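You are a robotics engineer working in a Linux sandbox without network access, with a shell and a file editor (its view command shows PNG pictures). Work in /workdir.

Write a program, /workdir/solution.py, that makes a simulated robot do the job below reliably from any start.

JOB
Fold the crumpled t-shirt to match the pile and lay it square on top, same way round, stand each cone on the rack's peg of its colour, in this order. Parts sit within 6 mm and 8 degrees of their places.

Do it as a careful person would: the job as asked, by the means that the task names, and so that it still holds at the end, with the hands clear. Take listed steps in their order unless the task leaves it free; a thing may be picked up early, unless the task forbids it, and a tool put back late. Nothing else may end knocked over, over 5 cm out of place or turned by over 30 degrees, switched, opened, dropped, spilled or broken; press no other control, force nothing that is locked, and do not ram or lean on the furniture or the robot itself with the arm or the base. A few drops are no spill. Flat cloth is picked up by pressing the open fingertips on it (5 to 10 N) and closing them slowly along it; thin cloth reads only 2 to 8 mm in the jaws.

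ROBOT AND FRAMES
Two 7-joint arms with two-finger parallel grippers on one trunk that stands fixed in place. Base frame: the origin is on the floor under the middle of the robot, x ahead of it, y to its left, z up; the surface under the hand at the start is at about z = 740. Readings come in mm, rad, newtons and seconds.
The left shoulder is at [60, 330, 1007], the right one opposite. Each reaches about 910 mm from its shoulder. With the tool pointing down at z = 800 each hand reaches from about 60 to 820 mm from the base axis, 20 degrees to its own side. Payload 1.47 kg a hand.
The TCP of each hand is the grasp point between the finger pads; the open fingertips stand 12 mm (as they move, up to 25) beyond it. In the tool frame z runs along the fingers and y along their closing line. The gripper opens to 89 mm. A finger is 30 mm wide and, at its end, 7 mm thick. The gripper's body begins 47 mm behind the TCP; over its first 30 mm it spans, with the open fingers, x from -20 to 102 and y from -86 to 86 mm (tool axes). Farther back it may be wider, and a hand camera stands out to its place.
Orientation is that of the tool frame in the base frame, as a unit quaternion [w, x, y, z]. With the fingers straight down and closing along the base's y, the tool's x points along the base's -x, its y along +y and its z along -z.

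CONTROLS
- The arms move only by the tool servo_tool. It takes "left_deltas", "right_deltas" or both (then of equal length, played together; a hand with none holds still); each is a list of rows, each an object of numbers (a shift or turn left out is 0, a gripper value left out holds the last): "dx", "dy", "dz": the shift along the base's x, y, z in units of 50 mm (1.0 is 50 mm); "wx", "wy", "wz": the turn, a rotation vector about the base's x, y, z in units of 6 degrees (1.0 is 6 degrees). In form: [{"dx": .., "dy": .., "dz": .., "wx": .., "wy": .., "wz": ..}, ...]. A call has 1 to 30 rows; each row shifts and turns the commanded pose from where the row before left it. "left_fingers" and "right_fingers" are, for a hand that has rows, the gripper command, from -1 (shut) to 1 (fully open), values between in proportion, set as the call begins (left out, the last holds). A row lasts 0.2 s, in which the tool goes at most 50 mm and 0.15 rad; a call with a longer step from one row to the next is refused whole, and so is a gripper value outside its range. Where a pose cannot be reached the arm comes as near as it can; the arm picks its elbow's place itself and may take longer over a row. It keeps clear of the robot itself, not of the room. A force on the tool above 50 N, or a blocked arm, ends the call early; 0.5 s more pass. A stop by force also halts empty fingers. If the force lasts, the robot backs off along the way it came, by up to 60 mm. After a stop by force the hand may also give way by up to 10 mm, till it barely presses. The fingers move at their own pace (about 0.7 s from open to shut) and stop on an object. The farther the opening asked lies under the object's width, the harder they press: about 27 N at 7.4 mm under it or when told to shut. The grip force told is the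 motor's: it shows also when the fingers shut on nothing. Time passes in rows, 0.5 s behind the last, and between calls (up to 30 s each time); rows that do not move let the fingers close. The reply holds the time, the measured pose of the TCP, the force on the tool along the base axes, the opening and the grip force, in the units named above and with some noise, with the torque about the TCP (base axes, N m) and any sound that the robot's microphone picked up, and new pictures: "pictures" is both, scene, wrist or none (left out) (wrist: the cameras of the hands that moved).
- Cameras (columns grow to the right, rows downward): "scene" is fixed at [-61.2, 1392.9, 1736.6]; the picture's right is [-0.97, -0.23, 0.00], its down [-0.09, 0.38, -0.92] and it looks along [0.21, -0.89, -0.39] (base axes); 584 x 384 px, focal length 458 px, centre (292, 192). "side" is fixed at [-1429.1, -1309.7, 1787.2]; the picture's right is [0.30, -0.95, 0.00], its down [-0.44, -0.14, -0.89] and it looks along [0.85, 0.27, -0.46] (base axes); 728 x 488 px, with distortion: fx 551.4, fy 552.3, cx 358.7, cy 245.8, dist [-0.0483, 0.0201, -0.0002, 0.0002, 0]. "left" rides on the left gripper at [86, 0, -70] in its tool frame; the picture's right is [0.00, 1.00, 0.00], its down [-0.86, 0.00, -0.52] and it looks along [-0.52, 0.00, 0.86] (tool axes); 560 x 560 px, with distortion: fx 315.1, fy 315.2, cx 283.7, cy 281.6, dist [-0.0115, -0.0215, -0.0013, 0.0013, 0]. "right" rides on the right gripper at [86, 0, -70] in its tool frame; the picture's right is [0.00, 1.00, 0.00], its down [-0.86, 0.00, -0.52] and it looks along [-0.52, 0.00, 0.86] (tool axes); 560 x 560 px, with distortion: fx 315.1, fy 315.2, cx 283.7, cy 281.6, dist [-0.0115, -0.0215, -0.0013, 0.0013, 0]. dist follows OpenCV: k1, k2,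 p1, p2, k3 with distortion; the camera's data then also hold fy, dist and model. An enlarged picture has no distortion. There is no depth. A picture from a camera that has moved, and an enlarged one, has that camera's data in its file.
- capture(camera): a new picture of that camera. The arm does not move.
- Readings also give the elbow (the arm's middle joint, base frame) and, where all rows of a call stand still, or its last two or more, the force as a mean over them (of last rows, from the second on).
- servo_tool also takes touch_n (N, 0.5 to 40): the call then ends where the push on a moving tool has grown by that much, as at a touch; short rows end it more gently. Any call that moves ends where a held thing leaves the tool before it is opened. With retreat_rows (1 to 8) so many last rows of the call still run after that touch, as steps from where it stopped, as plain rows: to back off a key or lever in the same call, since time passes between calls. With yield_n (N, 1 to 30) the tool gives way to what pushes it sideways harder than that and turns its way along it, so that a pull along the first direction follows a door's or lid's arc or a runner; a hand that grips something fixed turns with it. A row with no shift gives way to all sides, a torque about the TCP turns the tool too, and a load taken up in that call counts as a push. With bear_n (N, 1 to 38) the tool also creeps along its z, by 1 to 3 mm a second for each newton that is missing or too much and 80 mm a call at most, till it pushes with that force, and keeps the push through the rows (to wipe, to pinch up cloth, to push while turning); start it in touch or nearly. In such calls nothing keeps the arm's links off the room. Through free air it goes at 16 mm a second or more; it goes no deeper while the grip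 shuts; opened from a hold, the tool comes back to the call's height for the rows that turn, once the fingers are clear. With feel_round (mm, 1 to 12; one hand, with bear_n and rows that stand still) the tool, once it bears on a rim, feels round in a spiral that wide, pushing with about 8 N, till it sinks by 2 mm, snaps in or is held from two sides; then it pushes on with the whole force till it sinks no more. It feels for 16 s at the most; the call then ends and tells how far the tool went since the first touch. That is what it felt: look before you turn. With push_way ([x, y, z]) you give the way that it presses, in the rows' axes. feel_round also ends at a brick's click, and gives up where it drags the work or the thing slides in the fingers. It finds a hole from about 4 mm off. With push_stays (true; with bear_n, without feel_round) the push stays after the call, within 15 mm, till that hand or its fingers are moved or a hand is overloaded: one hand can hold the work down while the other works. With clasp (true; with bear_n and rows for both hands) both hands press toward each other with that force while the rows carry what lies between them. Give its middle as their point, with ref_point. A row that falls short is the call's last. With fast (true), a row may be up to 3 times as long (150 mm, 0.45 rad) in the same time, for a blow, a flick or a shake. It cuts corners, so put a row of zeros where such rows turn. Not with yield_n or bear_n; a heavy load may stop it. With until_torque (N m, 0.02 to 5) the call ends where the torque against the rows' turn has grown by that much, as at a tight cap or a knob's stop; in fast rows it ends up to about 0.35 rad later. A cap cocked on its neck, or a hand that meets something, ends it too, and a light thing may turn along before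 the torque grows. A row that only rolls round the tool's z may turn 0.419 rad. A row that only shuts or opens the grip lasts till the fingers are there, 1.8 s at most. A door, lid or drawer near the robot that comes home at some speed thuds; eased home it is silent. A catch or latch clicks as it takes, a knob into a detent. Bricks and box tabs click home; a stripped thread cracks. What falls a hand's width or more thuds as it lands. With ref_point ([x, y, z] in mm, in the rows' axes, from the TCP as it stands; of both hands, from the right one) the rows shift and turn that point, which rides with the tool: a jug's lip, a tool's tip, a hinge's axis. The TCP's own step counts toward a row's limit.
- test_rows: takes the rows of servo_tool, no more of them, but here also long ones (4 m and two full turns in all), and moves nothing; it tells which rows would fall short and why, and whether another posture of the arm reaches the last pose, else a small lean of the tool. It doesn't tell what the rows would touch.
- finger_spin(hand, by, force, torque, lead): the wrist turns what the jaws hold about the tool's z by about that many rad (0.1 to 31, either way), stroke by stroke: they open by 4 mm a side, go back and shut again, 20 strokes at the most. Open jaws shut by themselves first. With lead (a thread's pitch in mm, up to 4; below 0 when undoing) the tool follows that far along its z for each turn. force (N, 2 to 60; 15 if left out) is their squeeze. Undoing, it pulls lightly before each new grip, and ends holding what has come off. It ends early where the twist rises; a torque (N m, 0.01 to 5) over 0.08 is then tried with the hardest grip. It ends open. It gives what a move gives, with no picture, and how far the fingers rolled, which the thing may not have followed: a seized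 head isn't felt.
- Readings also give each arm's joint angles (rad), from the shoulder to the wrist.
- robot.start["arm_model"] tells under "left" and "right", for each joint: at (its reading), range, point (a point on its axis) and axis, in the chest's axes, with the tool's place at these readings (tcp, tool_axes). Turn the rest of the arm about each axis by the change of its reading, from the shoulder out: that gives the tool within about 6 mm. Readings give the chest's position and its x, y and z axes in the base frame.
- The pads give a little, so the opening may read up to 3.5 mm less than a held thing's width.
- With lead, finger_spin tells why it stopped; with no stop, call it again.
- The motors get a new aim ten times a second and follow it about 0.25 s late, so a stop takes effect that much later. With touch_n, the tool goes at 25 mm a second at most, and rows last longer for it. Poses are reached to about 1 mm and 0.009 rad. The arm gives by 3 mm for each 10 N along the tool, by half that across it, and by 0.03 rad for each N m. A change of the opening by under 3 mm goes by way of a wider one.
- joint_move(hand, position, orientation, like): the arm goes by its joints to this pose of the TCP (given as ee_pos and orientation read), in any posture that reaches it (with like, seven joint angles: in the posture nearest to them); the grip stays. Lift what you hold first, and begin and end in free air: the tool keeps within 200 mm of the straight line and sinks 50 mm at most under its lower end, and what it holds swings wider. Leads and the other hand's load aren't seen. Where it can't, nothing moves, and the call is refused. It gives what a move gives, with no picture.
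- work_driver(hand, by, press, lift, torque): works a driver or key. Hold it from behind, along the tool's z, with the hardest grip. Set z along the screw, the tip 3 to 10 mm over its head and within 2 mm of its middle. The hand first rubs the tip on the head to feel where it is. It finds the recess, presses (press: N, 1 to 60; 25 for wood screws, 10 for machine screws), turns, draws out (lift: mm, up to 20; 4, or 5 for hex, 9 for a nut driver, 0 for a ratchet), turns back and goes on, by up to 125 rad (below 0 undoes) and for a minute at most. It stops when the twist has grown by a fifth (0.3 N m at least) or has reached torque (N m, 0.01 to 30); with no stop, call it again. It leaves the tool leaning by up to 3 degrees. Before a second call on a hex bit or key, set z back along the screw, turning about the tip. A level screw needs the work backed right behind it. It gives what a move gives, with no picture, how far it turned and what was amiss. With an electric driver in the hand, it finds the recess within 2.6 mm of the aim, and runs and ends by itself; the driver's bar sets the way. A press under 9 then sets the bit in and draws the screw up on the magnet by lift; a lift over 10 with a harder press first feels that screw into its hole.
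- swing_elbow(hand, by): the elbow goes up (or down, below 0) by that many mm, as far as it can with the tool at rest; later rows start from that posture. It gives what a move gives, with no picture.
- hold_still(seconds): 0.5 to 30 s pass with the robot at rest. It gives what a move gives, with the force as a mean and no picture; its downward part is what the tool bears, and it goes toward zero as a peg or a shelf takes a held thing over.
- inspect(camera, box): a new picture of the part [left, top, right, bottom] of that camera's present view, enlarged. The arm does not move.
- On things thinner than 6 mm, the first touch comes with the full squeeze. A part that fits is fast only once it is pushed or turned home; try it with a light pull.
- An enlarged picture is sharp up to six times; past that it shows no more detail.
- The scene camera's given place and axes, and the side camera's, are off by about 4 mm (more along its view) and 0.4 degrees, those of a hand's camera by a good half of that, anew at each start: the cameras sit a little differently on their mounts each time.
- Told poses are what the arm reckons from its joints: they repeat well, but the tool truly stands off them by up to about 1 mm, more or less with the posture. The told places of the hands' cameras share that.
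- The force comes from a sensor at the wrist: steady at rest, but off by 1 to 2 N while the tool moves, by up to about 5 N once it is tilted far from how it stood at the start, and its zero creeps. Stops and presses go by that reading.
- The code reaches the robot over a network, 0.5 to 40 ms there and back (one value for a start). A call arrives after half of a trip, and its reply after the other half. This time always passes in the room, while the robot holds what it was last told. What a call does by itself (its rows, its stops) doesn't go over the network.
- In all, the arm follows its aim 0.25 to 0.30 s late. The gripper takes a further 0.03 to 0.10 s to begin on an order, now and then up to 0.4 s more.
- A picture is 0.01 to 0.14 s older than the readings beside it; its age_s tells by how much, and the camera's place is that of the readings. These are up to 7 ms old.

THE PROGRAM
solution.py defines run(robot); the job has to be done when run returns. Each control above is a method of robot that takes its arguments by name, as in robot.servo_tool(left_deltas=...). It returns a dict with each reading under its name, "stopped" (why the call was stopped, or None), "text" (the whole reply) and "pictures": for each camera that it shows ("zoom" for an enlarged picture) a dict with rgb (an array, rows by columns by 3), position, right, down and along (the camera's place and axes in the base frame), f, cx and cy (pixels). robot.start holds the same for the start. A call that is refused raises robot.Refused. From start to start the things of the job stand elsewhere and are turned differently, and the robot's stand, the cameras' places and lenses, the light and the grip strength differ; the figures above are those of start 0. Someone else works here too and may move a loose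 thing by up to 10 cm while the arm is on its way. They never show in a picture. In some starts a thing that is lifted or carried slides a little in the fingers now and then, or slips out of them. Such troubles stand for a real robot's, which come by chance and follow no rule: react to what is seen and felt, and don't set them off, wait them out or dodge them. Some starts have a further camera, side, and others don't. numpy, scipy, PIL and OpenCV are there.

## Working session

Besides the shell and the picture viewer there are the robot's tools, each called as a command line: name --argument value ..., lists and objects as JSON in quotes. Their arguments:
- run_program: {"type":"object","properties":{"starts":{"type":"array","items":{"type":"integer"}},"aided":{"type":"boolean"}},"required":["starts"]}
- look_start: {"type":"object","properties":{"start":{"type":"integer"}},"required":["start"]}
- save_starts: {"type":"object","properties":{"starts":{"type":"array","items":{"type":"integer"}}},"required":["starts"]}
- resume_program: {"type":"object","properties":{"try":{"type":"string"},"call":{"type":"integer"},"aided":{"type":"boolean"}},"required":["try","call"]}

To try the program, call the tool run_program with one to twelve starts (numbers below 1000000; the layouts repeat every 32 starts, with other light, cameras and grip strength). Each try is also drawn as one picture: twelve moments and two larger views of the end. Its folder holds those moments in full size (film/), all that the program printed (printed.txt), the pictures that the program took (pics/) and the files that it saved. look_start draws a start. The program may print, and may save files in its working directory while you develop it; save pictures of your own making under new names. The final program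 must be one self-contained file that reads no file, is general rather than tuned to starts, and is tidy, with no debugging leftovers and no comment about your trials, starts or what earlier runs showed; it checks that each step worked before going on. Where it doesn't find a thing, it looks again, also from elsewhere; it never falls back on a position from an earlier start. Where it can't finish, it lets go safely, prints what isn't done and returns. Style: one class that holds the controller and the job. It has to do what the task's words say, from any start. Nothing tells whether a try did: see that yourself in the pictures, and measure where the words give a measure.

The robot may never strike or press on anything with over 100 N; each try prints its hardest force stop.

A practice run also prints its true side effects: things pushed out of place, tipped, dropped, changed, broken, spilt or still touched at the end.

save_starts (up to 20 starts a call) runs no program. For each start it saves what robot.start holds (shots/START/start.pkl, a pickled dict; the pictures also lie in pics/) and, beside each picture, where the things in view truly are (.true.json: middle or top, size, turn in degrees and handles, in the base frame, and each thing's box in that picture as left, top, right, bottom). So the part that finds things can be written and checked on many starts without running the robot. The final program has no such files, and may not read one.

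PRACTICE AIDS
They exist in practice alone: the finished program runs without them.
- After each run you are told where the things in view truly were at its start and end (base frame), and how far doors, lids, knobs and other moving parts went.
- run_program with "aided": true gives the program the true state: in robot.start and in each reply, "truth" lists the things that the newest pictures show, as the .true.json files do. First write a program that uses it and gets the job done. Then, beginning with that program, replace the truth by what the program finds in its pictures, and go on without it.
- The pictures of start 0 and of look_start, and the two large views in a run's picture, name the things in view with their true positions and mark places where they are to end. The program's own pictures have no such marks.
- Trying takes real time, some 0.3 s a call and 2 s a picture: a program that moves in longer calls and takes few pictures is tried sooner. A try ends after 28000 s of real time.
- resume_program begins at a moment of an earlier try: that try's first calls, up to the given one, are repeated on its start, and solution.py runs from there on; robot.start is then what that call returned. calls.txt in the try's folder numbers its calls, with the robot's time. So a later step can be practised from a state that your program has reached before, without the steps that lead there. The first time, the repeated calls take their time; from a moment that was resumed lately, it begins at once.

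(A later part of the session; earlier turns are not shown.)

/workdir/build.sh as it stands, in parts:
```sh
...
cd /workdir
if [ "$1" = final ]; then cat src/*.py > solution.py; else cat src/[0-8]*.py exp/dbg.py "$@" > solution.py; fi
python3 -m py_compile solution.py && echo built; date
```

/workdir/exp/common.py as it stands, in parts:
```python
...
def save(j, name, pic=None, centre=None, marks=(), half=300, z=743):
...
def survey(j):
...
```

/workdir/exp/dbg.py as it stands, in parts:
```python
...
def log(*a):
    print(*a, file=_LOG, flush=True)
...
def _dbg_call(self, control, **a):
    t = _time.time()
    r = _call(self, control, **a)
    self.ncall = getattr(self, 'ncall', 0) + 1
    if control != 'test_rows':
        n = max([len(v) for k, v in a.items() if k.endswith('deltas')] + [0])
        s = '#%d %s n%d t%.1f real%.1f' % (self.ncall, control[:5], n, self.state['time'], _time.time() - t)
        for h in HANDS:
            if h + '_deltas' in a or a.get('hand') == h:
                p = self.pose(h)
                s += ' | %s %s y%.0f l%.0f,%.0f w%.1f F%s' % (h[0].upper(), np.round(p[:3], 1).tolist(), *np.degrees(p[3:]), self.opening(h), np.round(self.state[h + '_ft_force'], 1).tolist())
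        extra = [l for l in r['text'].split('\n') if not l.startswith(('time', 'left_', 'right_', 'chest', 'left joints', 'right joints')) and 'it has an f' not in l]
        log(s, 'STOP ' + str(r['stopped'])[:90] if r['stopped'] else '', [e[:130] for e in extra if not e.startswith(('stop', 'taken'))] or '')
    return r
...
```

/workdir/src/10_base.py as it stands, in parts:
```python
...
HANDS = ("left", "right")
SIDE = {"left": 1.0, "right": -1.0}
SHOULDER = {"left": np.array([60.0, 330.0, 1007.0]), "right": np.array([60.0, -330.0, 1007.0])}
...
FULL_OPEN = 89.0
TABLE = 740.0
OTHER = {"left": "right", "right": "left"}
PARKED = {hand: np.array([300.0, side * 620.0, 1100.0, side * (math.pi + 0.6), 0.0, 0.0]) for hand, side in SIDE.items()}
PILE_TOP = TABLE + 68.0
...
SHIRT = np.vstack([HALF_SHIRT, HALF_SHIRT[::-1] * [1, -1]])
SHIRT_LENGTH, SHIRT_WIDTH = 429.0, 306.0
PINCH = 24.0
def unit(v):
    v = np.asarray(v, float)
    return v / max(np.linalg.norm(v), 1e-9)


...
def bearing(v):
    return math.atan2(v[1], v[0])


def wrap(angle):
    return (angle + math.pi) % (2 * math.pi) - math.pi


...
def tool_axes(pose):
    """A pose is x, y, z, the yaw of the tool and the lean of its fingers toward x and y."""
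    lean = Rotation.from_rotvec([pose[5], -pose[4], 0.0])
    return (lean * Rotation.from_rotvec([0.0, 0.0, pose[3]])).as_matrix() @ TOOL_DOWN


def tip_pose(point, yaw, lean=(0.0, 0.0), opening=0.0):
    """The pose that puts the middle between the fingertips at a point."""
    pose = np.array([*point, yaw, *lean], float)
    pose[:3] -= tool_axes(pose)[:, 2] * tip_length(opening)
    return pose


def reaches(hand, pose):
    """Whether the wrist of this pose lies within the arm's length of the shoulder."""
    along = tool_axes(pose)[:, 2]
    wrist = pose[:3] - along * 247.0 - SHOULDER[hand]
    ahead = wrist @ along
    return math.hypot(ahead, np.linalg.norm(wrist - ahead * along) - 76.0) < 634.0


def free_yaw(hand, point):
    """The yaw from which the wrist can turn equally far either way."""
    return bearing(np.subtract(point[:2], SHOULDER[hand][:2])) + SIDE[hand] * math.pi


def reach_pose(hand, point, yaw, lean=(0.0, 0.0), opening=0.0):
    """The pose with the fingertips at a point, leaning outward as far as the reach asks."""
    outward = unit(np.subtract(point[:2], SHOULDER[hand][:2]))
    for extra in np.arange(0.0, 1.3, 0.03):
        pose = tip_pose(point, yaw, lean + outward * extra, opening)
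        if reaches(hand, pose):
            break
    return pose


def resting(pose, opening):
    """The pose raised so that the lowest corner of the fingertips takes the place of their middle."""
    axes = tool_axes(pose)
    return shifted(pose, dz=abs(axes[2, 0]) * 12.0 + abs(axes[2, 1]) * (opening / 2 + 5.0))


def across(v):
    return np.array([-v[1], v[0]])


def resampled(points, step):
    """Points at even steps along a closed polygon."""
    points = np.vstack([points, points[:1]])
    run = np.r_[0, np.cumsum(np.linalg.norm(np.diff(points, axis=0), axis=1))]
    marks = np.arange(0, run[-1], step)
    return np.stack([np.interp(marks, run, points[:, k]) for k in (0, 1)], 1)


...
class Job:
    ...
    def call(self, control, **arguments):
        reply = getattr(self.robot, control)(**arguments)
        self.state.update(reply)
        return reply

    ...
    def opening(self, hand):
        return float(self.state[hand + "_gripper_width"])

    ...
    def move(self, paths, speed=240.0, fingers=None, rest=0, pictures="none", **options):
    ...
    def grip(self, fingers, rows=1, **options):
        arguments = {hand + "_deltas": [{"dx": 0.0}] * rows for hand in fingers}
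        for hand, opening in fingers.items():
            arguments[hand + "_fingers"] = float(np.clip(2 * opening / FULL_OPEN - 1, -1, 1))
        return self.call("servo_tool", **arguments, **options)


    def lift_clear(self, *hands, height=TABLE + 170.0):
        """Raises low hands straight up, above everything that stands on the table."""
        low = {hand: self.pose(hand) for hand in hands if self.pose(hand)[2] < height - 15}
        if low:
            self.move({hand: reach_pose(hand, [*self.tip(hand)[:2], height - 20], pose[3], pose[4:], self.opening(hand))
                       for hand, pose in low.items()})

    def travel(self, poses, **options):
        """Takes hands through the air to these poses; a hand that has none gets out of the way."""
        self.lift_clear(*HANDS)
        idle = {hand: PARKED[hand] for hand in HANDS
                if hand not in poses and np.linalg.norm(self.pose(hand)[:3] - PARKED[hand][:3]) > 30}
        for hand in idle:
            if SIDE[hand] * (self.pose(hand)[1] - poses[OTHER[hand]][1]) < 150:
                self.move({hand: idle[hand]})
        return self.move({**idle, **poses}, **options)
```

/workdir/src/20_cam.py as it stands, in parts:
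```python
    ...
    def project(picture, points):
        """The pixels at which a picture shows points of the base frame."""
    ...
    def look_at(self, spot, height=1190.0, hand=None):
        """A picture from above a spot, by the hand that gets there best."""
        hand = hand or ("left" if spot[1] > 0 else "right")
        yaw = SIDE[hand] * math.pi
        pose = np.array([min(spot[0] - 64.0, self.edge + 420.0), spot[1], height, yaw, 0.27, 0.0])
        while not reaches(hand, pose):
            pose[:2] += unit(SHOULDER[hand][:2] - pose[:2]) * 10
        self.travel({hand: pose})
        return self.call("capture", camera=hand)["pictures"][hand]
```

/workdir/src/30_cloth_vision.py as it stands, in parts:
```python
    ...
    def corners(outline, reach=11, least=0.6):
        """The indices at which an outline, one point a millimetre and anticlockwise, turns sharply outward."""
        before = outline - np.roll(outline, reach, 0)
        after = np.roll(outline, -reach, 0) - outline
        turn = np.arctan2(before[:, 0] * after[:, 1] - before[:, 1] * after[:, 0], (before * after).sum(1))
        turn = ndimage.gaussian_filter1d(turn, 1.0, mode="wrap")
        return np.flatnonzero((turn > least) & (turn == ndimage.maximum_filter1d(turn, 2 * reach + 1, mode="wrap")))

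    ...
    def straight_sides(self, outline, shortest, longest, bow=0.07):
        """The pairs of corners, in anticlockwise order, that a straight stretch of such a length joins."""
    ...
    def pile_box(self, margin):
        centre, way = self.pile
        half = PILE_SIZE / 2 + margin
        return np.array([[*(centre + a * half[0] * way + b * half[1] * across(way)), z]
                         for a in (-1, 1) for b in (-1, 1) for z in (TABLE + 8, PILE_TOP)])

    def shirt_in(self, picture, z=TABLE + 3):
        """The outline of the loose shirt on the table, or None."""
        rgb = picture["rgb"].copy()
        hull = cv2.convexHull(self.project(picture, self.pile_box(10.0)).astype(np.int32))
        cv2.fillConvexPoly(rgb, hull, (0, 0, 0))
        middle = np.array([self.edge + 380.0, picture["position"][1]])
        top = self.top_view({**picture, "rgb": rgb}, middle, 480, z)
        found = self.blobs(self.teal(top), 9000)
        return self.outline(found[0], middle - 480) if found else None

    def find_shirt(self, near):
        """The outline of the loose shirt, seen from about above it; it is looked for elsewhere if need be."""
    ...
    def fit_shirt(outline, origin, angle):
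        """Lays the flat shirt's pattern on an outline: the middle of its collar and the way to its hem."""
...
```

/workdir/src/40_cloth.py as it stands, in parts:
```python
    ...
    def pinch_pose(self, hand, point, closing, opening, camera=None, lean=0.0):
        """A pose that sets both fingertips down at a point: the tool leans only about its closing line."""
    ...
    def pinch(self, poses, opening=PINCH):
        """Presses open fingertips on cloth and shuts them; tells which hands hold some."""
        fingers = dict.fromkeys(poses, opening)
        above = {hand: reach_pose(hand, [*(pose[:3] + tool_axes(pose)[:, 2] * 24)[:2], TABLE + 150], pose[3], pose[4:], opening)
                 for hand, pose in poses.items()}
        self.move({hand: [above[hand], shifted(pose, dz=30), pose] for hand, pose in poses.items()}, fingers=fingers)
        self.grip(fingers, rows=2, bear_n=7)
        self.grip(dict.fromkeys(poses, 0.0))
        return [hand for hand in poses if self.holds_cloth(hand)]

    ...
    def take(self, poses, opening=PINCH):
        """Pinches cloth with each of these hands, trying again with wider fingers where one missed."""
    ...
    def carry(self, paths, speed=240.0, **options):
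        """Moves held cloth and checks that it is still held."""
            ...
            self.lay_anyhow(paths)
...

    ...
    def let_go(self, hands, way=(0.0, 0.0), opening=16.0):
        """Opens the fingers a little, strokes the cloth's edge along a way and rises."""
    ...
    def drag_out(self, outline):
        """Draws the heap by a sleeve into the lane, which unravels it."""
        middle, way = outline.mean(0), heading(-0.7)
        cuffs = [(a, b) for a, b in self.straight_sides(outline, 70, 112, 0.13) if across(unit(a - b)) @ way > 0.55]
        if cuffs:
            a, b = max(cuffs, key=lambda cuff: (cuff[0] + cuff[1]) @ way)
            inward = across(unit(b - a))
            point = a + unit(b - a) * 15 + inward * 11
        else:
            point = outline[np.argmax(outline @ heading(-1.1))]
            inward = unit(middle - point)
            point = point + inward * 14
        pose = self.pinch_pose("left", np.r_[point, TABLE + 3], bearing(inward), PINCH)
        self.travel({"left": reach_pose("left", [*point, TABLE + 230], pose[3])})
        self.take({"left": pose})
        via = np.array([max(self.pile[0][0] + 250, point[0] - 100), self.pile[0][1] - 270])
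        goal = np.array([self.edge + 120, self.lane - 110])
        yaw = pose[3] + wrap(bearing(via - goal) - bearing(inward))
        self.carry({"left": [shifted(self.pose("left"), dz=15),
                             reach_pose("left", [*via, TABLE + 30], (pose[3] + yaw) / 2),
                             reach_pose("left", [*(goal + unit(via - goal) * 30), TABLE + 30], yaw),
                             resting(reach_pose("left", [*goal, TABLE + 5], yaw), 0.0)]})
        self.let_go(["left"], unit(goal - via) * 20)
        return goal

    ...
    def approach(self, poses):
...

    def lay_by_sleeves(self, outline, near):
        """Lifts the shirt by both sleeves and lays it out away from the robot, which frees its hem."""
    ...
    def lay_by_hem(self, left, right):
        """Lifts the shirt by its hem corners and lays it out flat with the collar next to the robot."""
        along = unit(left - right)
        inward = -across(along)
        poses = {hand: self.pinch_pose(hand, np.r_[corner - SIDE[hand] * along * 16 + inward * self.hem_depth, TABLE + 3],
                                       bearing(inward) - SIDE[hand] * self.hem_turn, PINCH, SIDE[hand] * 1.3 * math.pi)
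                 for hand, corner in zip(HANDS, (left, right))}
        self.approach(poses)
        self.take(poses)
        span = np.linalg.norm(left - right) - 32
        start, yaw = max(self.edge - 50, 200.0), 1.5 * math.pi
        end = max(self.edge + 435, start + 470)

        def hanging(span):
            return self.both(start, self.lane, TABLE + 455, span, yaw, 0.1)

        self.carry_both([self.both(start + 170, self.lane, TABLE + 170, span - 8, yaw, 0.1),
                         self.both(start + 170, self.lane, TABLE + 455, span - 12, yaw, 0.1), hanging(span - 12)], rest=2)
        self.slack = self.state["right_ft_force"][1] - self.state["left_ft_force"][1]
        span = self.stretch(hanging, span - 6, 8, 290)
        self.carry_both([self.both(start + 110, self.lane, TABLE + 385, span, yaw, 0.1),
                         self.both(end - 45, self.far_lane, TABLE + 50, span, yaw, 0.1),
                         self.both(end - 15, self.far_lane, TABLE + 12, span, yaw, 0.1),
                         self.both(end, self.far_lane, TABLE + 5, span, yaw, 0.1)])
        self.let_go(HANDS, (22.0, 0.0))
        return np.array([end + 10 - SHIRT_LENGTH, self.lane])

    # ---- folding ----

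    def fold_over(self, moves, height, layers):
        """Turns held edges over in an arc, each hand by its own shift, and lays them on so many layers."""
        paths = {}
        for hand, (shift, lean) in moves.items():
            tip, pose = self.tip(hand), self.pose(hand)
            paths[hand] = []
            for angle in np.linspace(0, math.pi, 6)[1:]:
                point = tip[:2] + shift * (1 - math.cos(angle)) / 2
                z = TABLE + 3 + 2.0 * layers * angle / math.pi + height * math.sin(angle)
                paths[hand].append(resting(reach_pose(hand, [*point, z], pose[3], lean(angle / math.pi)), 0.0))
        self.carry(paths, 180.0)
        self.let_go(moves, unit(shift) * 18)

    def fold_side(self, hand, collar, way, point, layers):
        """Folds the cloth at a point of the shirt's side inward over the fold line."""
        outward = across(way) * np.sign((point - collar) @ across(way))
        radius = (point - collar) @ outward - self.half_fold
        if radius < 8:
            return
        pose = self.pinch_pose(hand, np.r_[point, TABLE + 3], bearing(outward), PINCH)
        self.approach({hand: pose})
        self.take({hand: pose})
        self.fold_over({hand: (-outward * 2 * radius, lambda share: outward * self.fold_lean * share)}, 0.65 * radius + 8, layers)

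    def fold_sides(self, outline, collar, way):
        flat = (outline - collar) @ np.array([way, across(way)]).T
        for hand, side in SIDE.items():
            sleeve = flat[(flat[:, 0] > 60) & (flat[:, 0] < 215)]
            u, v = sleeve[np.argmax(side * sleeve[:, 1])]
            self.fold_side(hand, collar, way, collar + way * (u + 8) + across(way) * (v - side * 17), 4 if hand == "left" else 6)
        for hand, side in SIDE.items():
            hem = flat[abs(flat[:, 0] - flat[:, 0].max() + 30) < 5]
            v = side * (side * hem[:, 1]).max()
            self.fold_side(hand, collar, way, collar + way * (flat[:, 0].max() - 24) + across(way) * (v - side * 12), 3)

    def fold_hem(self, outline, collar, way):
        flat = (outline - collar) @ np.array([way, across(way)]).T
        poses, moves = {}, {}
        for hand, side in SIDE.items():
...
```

View /workdir/runs/010_start11/film.png

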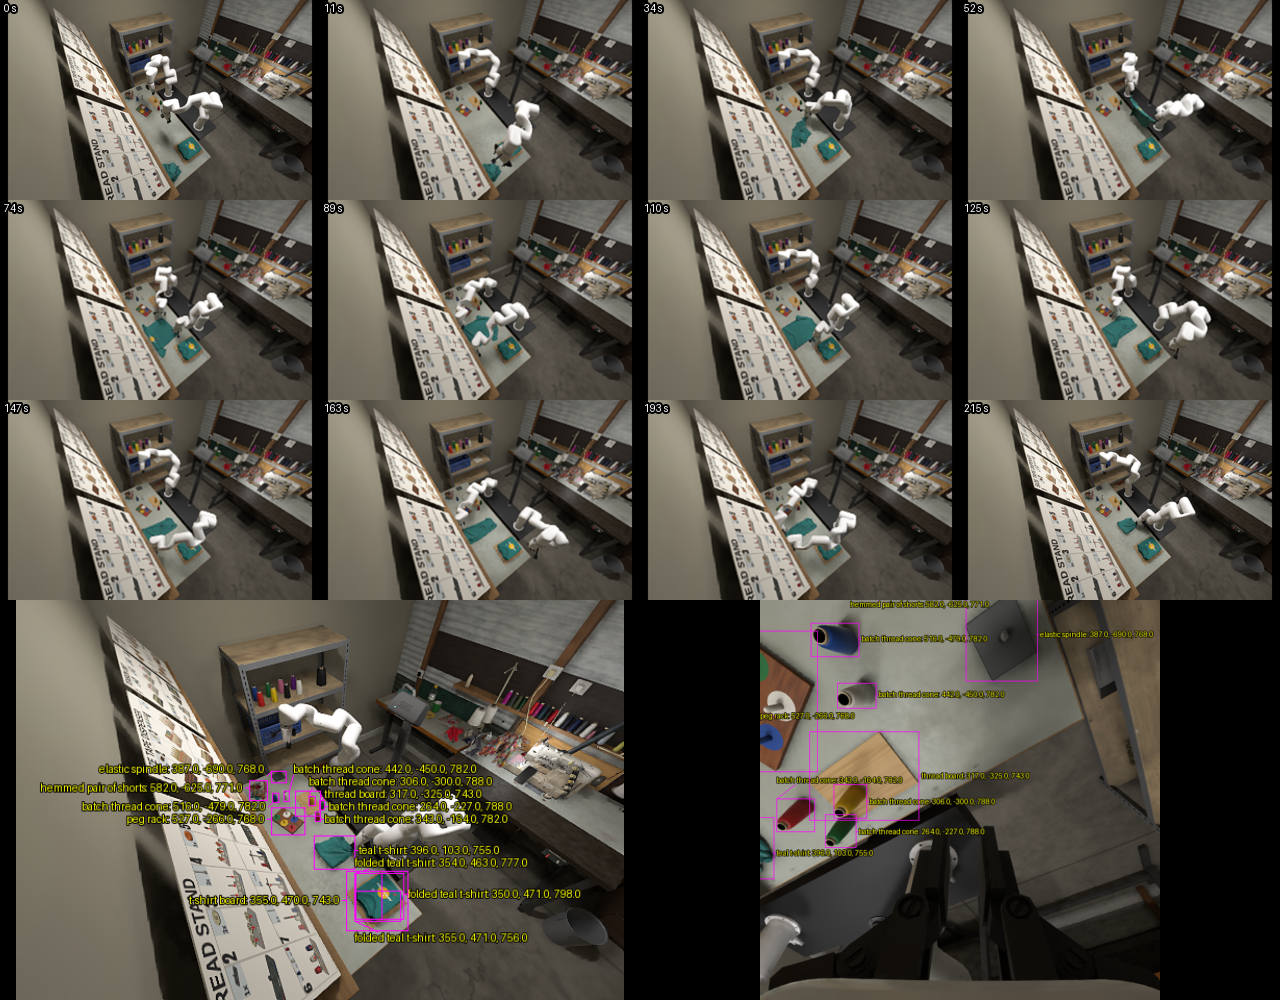

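View /workdir/dev/v.jpg

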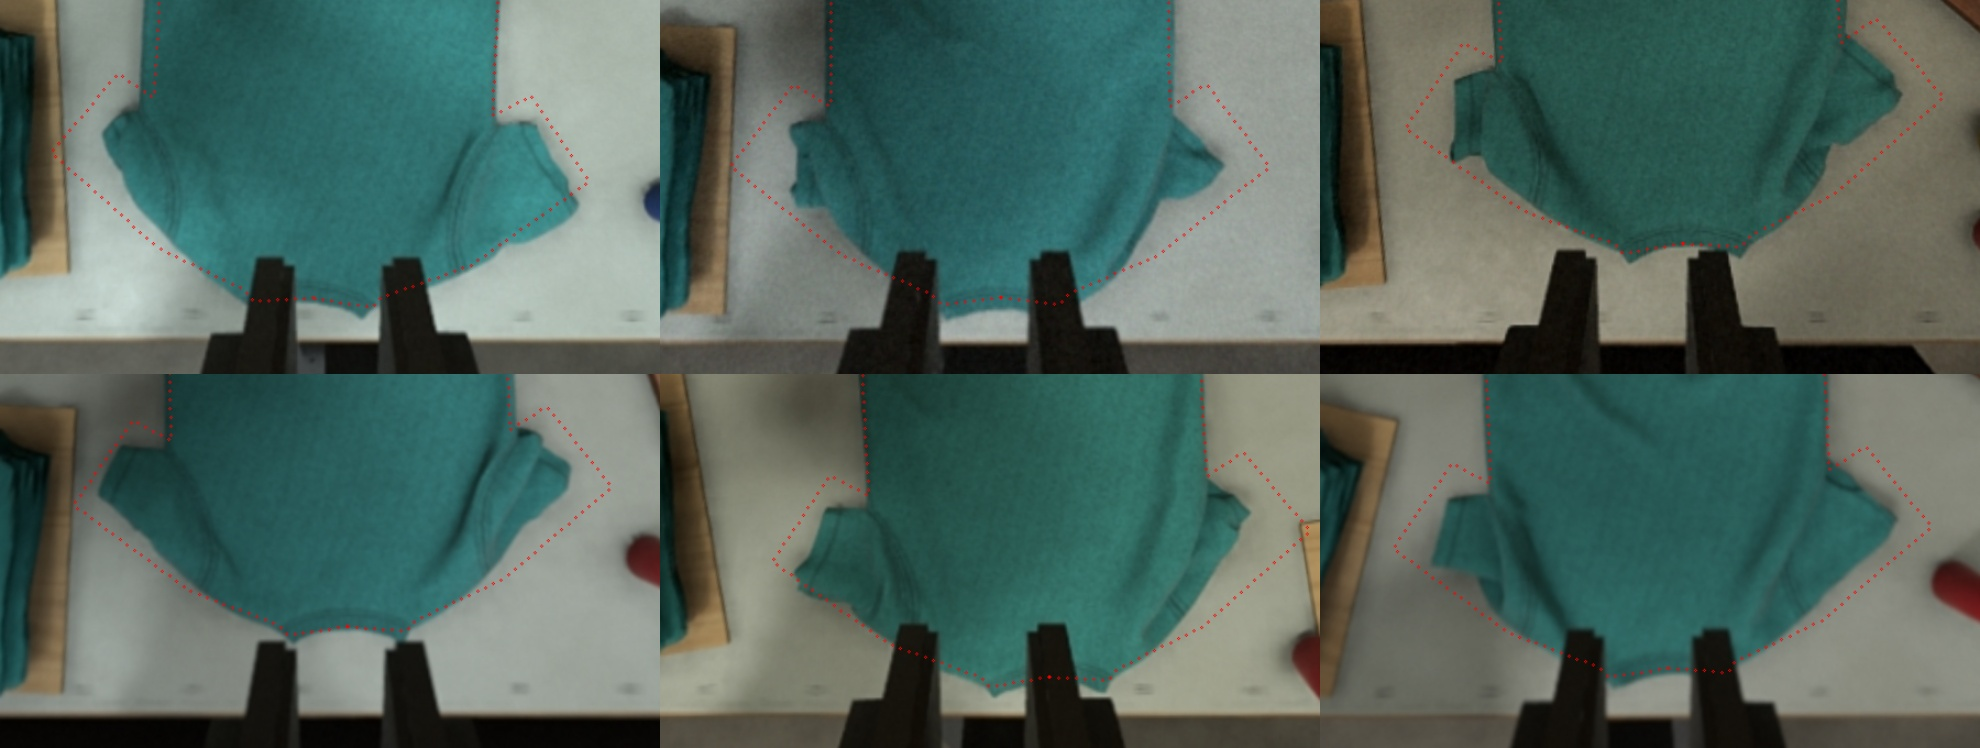

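```bash
cd /workdir; python3 - <<'E'
import re
p='src/10_base.py'; s=open(p).read()
a=s.index('def reaches'); b=s.index('def free_yaw')
s=s[:a]+'''def stretch_of(hand, pose):
    """How far from the shoulder the arm's wrist joint stands at this pose."""
    along = tool_axes(pose)[:, 2]
    wrist = pose[:3] - along * 247.0 - SHOULDER[hand]
    ahead = wrist @ along
    return math.hypot(ahead, np.linalg.norm(wrist - ahead * along) - 76.0)


def reaches(hand, pose):
    return 160.0 < stretch_of(hand, pose) < 634.0


'''+s[b:]
s=s.replace('''leaning outward as far as the reach asks."""
    outward = unit(np.subtract(point[:2], SHOULDER[hand][:2]))
''','''leaning outward or inward as far as the reach asks."""
    outward = unit(np.subtract(point[:2], SHOULDER[hand][:2]))
    if stretch_of(hand, tip_pose(point, yaw, lean, opening)) < 400.0:
        outward = -outward
''')
a=s.index('    def travel')
s=s[:a]+'''    def travel(self, poses, **options):
        """Takes hands through the air to these poses; a hand that has none gets out of the way."""
        self.lift_clear(*HANDS)
        idle = {hand: PARKED[hand] for hand in HANDS
                if hand not in poses and np.linalg.norm(self.pose(hand)[:3] - PARKED[hand][:3]) > 30}
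        for hand in idle:
            if SIDE[hand] * (self.pose(hand)[1] - poses[OTHER[hand]][1]) < 150:
                self.move({hand: idle[hand]}, 450.0, fast=True)
        poses = {**idle, **poses}
        reply = self.move(poses, 450.0, fast=True, **options)
        for hand, pose in poses.items():
            angles = self.state[hand + "_joint angles"]
            if abs(angles[2]) > 1.1 or np.linalg.norm(self.pose(hand)[:3] - pose[:3]) > 15:
                self.unwind(hand, pose)
        return reply

    def unwind(self, hand, pose):
        """Brings an arm to a pose in free air with its elbow up."""
        azimuth = bearing(pose[:2] - SHOULDER[hand][:2])
        like = [-SIDE[hand] * azimuth, 0.0, 0.0, 1.6, 0.0, 1.4, SIDE[hand] * (pose[3] - azimuth) - math.pi]
        x, y, z, w = Rotation.from_matrix(tool_axes(pose)).as_quat()
        try:
            self.call("joint_move", hand=hand, position=pose[:3].tolist(), orientation=[w, x, y, z], like=like)
        except self.robot.Refused:
            self.call("swing_elbow", hand=hand, by=150.0)
            self.move({hand: pose})
'''
open(p,'w').write(s)
p='src/20_cam.py'; s=open(p).read()
s=s.replace("self.travel({hand: pose})\n","self.travel({hand: pose}, fingers={hand: FULL_OPEN})\n")
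s=s.replace('''        while not reaches(hand, pose):''','''        while stretch_of(hand, pose) > 630.0:''')
open(p,'w').write(s)
p='src/30_cloth_vision.py'; s=open(p).read()
s=s.replace("self.project(picture, self.pile_box(10.0)).astype(np.int32)","self.project(picture, self.pile_box(10.0)).clip(-3000, 3000).astype(np.int32)")
open(p,'w').write(s)
p='src/40_cloth.py'; s=open(p).read()
s=s.replace('''        self.grip(dict.fromkeys(poses, 0.0))
''','''        self.grip(dict.fromkeys(poses, 0.0), bear_n=7)
''')
s=s.replace("inward * self.hem_depth","inward * 11").replace("bearing(inward) - SIDE[hand] * self.hem_turn","bearing(inward)")
a=s.index('    # ---- folding ----')
s=s[:a]+'''    # ---- folding ----

    def turn_over(self, arcs, way, layers):
        """Turns held edges over: each hand follows an arc given by its middle, its half chord, its height and its last lean."""
        paths = {}
        for hand, (middle, half, height, lean) in arcs.items():
            pose, paths[hand] = self.pose(hand), []
            for share in (0.2, 0.36, 0.5, 0.64, 0.78, 0.9, 1.0):
                point = middle - half * math.cos(share * math.pi)
                z = TABLE + 3 + 2.0 * layers * share + height * math.sin(share * math.pi)
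                paths[hand].append(resting(reach_pose(hand, [*point, z], pose[3], pose[4:] + (lean - pose[4:]) * share), 0.0))
        self.carry(paths, 200.0)
        self.let_go(arcs, way * self.stroke)

    def fold_side(self, hand, frame, seen, flat, layers):
        """Folds a side inward by a point that lies at one place and would lie at another on the flat shirt."""
        collar, way = frame
        outward = across(way) * SIDE[hand]
        pose = self.pinch_pose(hand, np.r_[collar + way * seen[0] + outward * seen[1], TABLE + 3], bearing(outward), PINCH)
        self.approach({hand: pose})
        self.take({hand: pose})
        radius = flat[1] - self.half_fold
        middle = collar + way * flat[0] + outward * self.half_fold
        self.turn_over({hand: (middle, -outward * radius, self.arc * radius, outward * self.fold_lean)}, -outward, layers)

    @staticmethod
    def in_frame(frame, points, side=1.0):
        return (points - frame[0]) @ np.array([frame[1], across(frame[1]) * side]).T

    def fold_sleeves(self, outline, frame):
        for hand, side in SIDE.items():
            flat = self.in_frame(frame, outline, side)
            tips = [tip for tip in flat[self.corners(outline)] if tip[1] > 165 and 70 < tip[0] < 215]
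            sleeve = flat[(flat[:, 0] > 70) & (flat[:, 0] < 215)]
            tip = min(tips, key=lambda tip: abs(tip[0] - 120) - 0.5 * tip[1]) if tips else sleeve[np.argmax(sleeve[:, 1])]
            inward = unit(flat[np.linalg.norm(flat - tip, axis=1) < 35].mean(0) - tip)
            self.fold_side(hand, frame, tip + inward * 17, (127.0, 229.0), 4 if hand == "left" else 6)

    def fold_hem_corners(self, outline, frame):
        for hand, side in SIDE.items():
            flat = self.in_frame(frame, outline, side)
            tip = flat[np.argmax(flat @ [1.0, 0.8])]
            self.fold_side(hand, frame, tip - [20, 11], (tip[0] - 20, SHIRT_WIDTH / 2 - 11), 3)

    def fold_hem(self, outline, frame):
        collar, way = frame
        flat = self.in_frame(frame, outline)
        poses, arcs = {}, {}
        for hand, side in SIDE.items():
            held = flat[abs(flat[:, 1] - side * 62) < 14][:, 0].max() - self.strip_depth
            aside = collar + across(way) * side * 62
            poses[hand] = self.pinch_pose(hand, np.r_[aside + way * held, TABLE + 6], bearing(way), 30.0, side * 1.5 * math.pi, 0.25)
            radius = held - self.fold_length
            arcs[hand] = (aside + way * self.fold_length, -way * radius, self.hem_arc * radius, (way - across(way) * side) * 0.25)
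        self.approach(poses)
        self.take(poses, 30.0)
        self.turn_over(arcs, -way, 9)

    def lay_on_pile(self, outline, frame):
        """Lifts the folded shirt by its fold and lays it on the pile, drawing it toward the robot so that its front comes up."""
        collar, way = frame
        flat = self.in_frame(frame, outline)
        fold = flat[abs(flat[:, 1]) < 20][:, 0].max()
        beside = flat[abs(flat[:, 0] - fold + 40) < 10][:, 1]
        point = collar + way * (fold - self.pack_depth) + across(way) * (beside.min() + beside.max()) / 2
        pose = self.pinch_pose("left", np.r_[point, TABLE + 16], bearing(way), self.pack_open, 0.5 * math.pi)
        self.approach({"left": pose})
        self.take({"left": pose}, self.pack_open)
        centre, ahead = self.pile
        yaw = pose[3] + wrap(bearing(ahead) - bearing(way))
        end = centre - ahead * (fold / 2 - 6)
        high = PILE_TOP + fold + 15

        def at(xy, z, turn=yaw):
            return resting(reach_pose("left", [*xy, z], turn), 0.0)

        self.carry({"left": [at(point - way * fold * 0.3, TABLE + fold * 0.65, pose[3]), at(point - way * fold * 0.5, high, pose[3]),
                             at(end + ahead * (fold + self.overshoot), high)]}, 160.0, rest=4, pictures="scene")
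        self.carry({"left": [at(end + ahead * fold * 0.8, PILE_TOP + fold * 0.8), at(end + ahead * 30, PILE_TOP + 45), at(end, PILE_TOP + 10)]}, 130.0)
        if self.unpinch:
            self.grip({"left": 0.0}, rows=2, bear_n=4)
            self.grip({"left": self.pack_open}, bear_n=4)
            self.let_go(["left"], -ahead * 15, self.pack_open)
        else:
            self.let_go(["left"], -ahead * 28, 24.0)
'''
open(p,'w').write(s)
p='exp/dbg.py'; s=open(p).read()
s=s.replace("s += ' | %s %s y%.0f l%.0f,%.0f w%.1f F%s' % (h[0].upper(), np.round(p[:3], 1).tolist(), *np.degrees(p[3:]), self.opening(h), np.round(self.state[h + '_ft_force'], 1).tolist())",
"s += ' | %s %.0f,%.0f,%.0f y%.0f l%.0f,%.0f w%.1f F%.0f,%.0f,%.0f J%.1f,%.1f,%.1f' % (h[0].upper(), *p[:3], *np.degrees(p[3:]), self.opening(h), *self.state[h + '_ft_force'], *self.state[h + '_joint angles'][:3])")
s=s.replace("'#%d %s n%d t%.1f real%.1f' % (self.ncall, control[:5], n, self.state['time'], _time.time() - t)","'#%d %s%d t%.0f' % (self.ncall, control[:2], n, self.state['time'])")
s=s.replace("[e[:130] for e","[e.replace(' hand out of reach, approached as far as the arm can', ' SHORT')[:100] for e")
open(p,'w').write(s)
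E
cat > exp/e7.py <<'E'
def run(robot):
    j = Job(robot)
    first = survey(j)
    var = int(np.argmin([np.linalg.norm(j.pile[0] - p) for p in ([481, 430], [457, 350], [369, 164], [350, 471], [420, 408], [417, 324], [428, 299], [453, 357], [360, 468], [430, 485], [494, 258], [417, 111])]))
    j.half_fold = 92
    j.fold_length = 224
    hem_first = [1, 1, 1, 1, 1, 1, 1, 1, 0, 0, 0, 1][var]
    j.arc = [0.95, 0.7, 0.95, 0.7, 1.05, 0.95, 0.5, 0.85, 0.95, 0.7, 0.85, 0.95][var]
    j.fold_lean = [0, 0, 0.4, 0.4, 0.4, 0.7, 0.4, 0.7, 0.4, 0.4, 0, 0.4][var]
    j.stroke = [18, 18, 18, 18, 8, 8, 25, 25, 18, 18, 18, 0][var]
    j.strip_depth = 12
    j.hem_arc = [0.65, 0.9, 0.5, 0.65, 0.9, 0.5, 0.65, 0.9, 0.5, 0.65, 0.9, 0.65][var]
    j.pack_open = [34, 44, 34, 44, 56, 34, 44, 56, 34, 44, 56, 44][var]
    j.pack_depth = j.pack_open / 2 - 6
    j.overshoot = [40, 40, 10, 10, 40, 70, 70, 40, 10, 40, 70, 40][var]
    j.unpinch = var % 2
    log('variant', var)
    try:
        o = j.shirt_in(first)
        goal = j.drag_out(j.find_shirt(o.mean(0)))
        o = j.find_shirt(goal + [220, 170]); save(j, 'b_drag', centre=(o.min(0) + o.max(0)) / 2, marks=o[j.corners(o)])
        j.lay_by_sleeves(o, goal)
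        o = j.find_shirt([j.edge + 290, j.wide_lane]); save(j, 'c_lay1', marks=o[j.corners(o)])
        left, right = min(j.straight_sides(o, 270, 325), key=lambda h: h[0][0] + h[1][0])
        collar = j.lay_by_hem(left, right)
        spot = [collar[0] + 240, j.lane]
        o = j.find_shirt(spot)
        frame = j.fit_shirt(o, collar, 0.0)
        save(j, 'd_lay2', marks=frame[0] + resampled(SHIRT, 8) @ np.array([frame[1], across(frame[1])]))
        box = frame[0] + resampled(np.array([[0, -94], [0, 94], [429, 94], [429, -94]]), 10) @ np.array([frame[1], across(frame[1])])
        log('frame', frame)
        (j.fold_hem_corners if hem_first else j.fold_sleeves)(o, frame)
        o = j.find_shirt(spot); save(j, 'e_half', marks=box)
        (j.fold_sleeves if hem_first else j.fold_hem_corners)(o, frame)
        o = j.find_shirt(spot); save(j, 'f_sides', marks=box)
        j.fold_hem(o, frame)
        o = j.find_shirt([collar[0] + 150, j.lane]); save(j, 'g_pack', marks=box, centre=frame[0] + [115, 0], half=170, z=752)
        j.lay_on_pile(o, frame)
        j.look_at(j.pile[0], hand='left'); save(j, 'h_pile', centre=j.pile[0], half=170, z=PILE_TOP + 10, marks=resampled(j.pile_box(0)[[0, 2, 6, 4], :2], 10))
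        j.travel({'left': reach_pose('left', [j.pile[0][0] - 20, j.pile[0][1] - 330, 900], 1.5 * math.pi, (0, 0.6))})
        cv2.imwrite('i_side.png', j.call('capture', camera='left')['pictures']['left']['rgb'][..., ::-1])
    except Trouble as e:
        log('TROUBLE', e); print(e)
E
sed -i 's/\[j.pile\[0\]\[0\] - 20, j.pile\[0\]\[1\] - 330, 900\], 1.5 \* math.pi, (0, 0.6)/[j.pile[0][0], j.pile[0][1] - 240, 860], 0.5 * math.pi, (0, 0.45)/' exp/e7.py; ./build.sh exp/common.py exp/e7.py
```

```text
built
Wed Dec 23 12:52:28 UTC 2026
```

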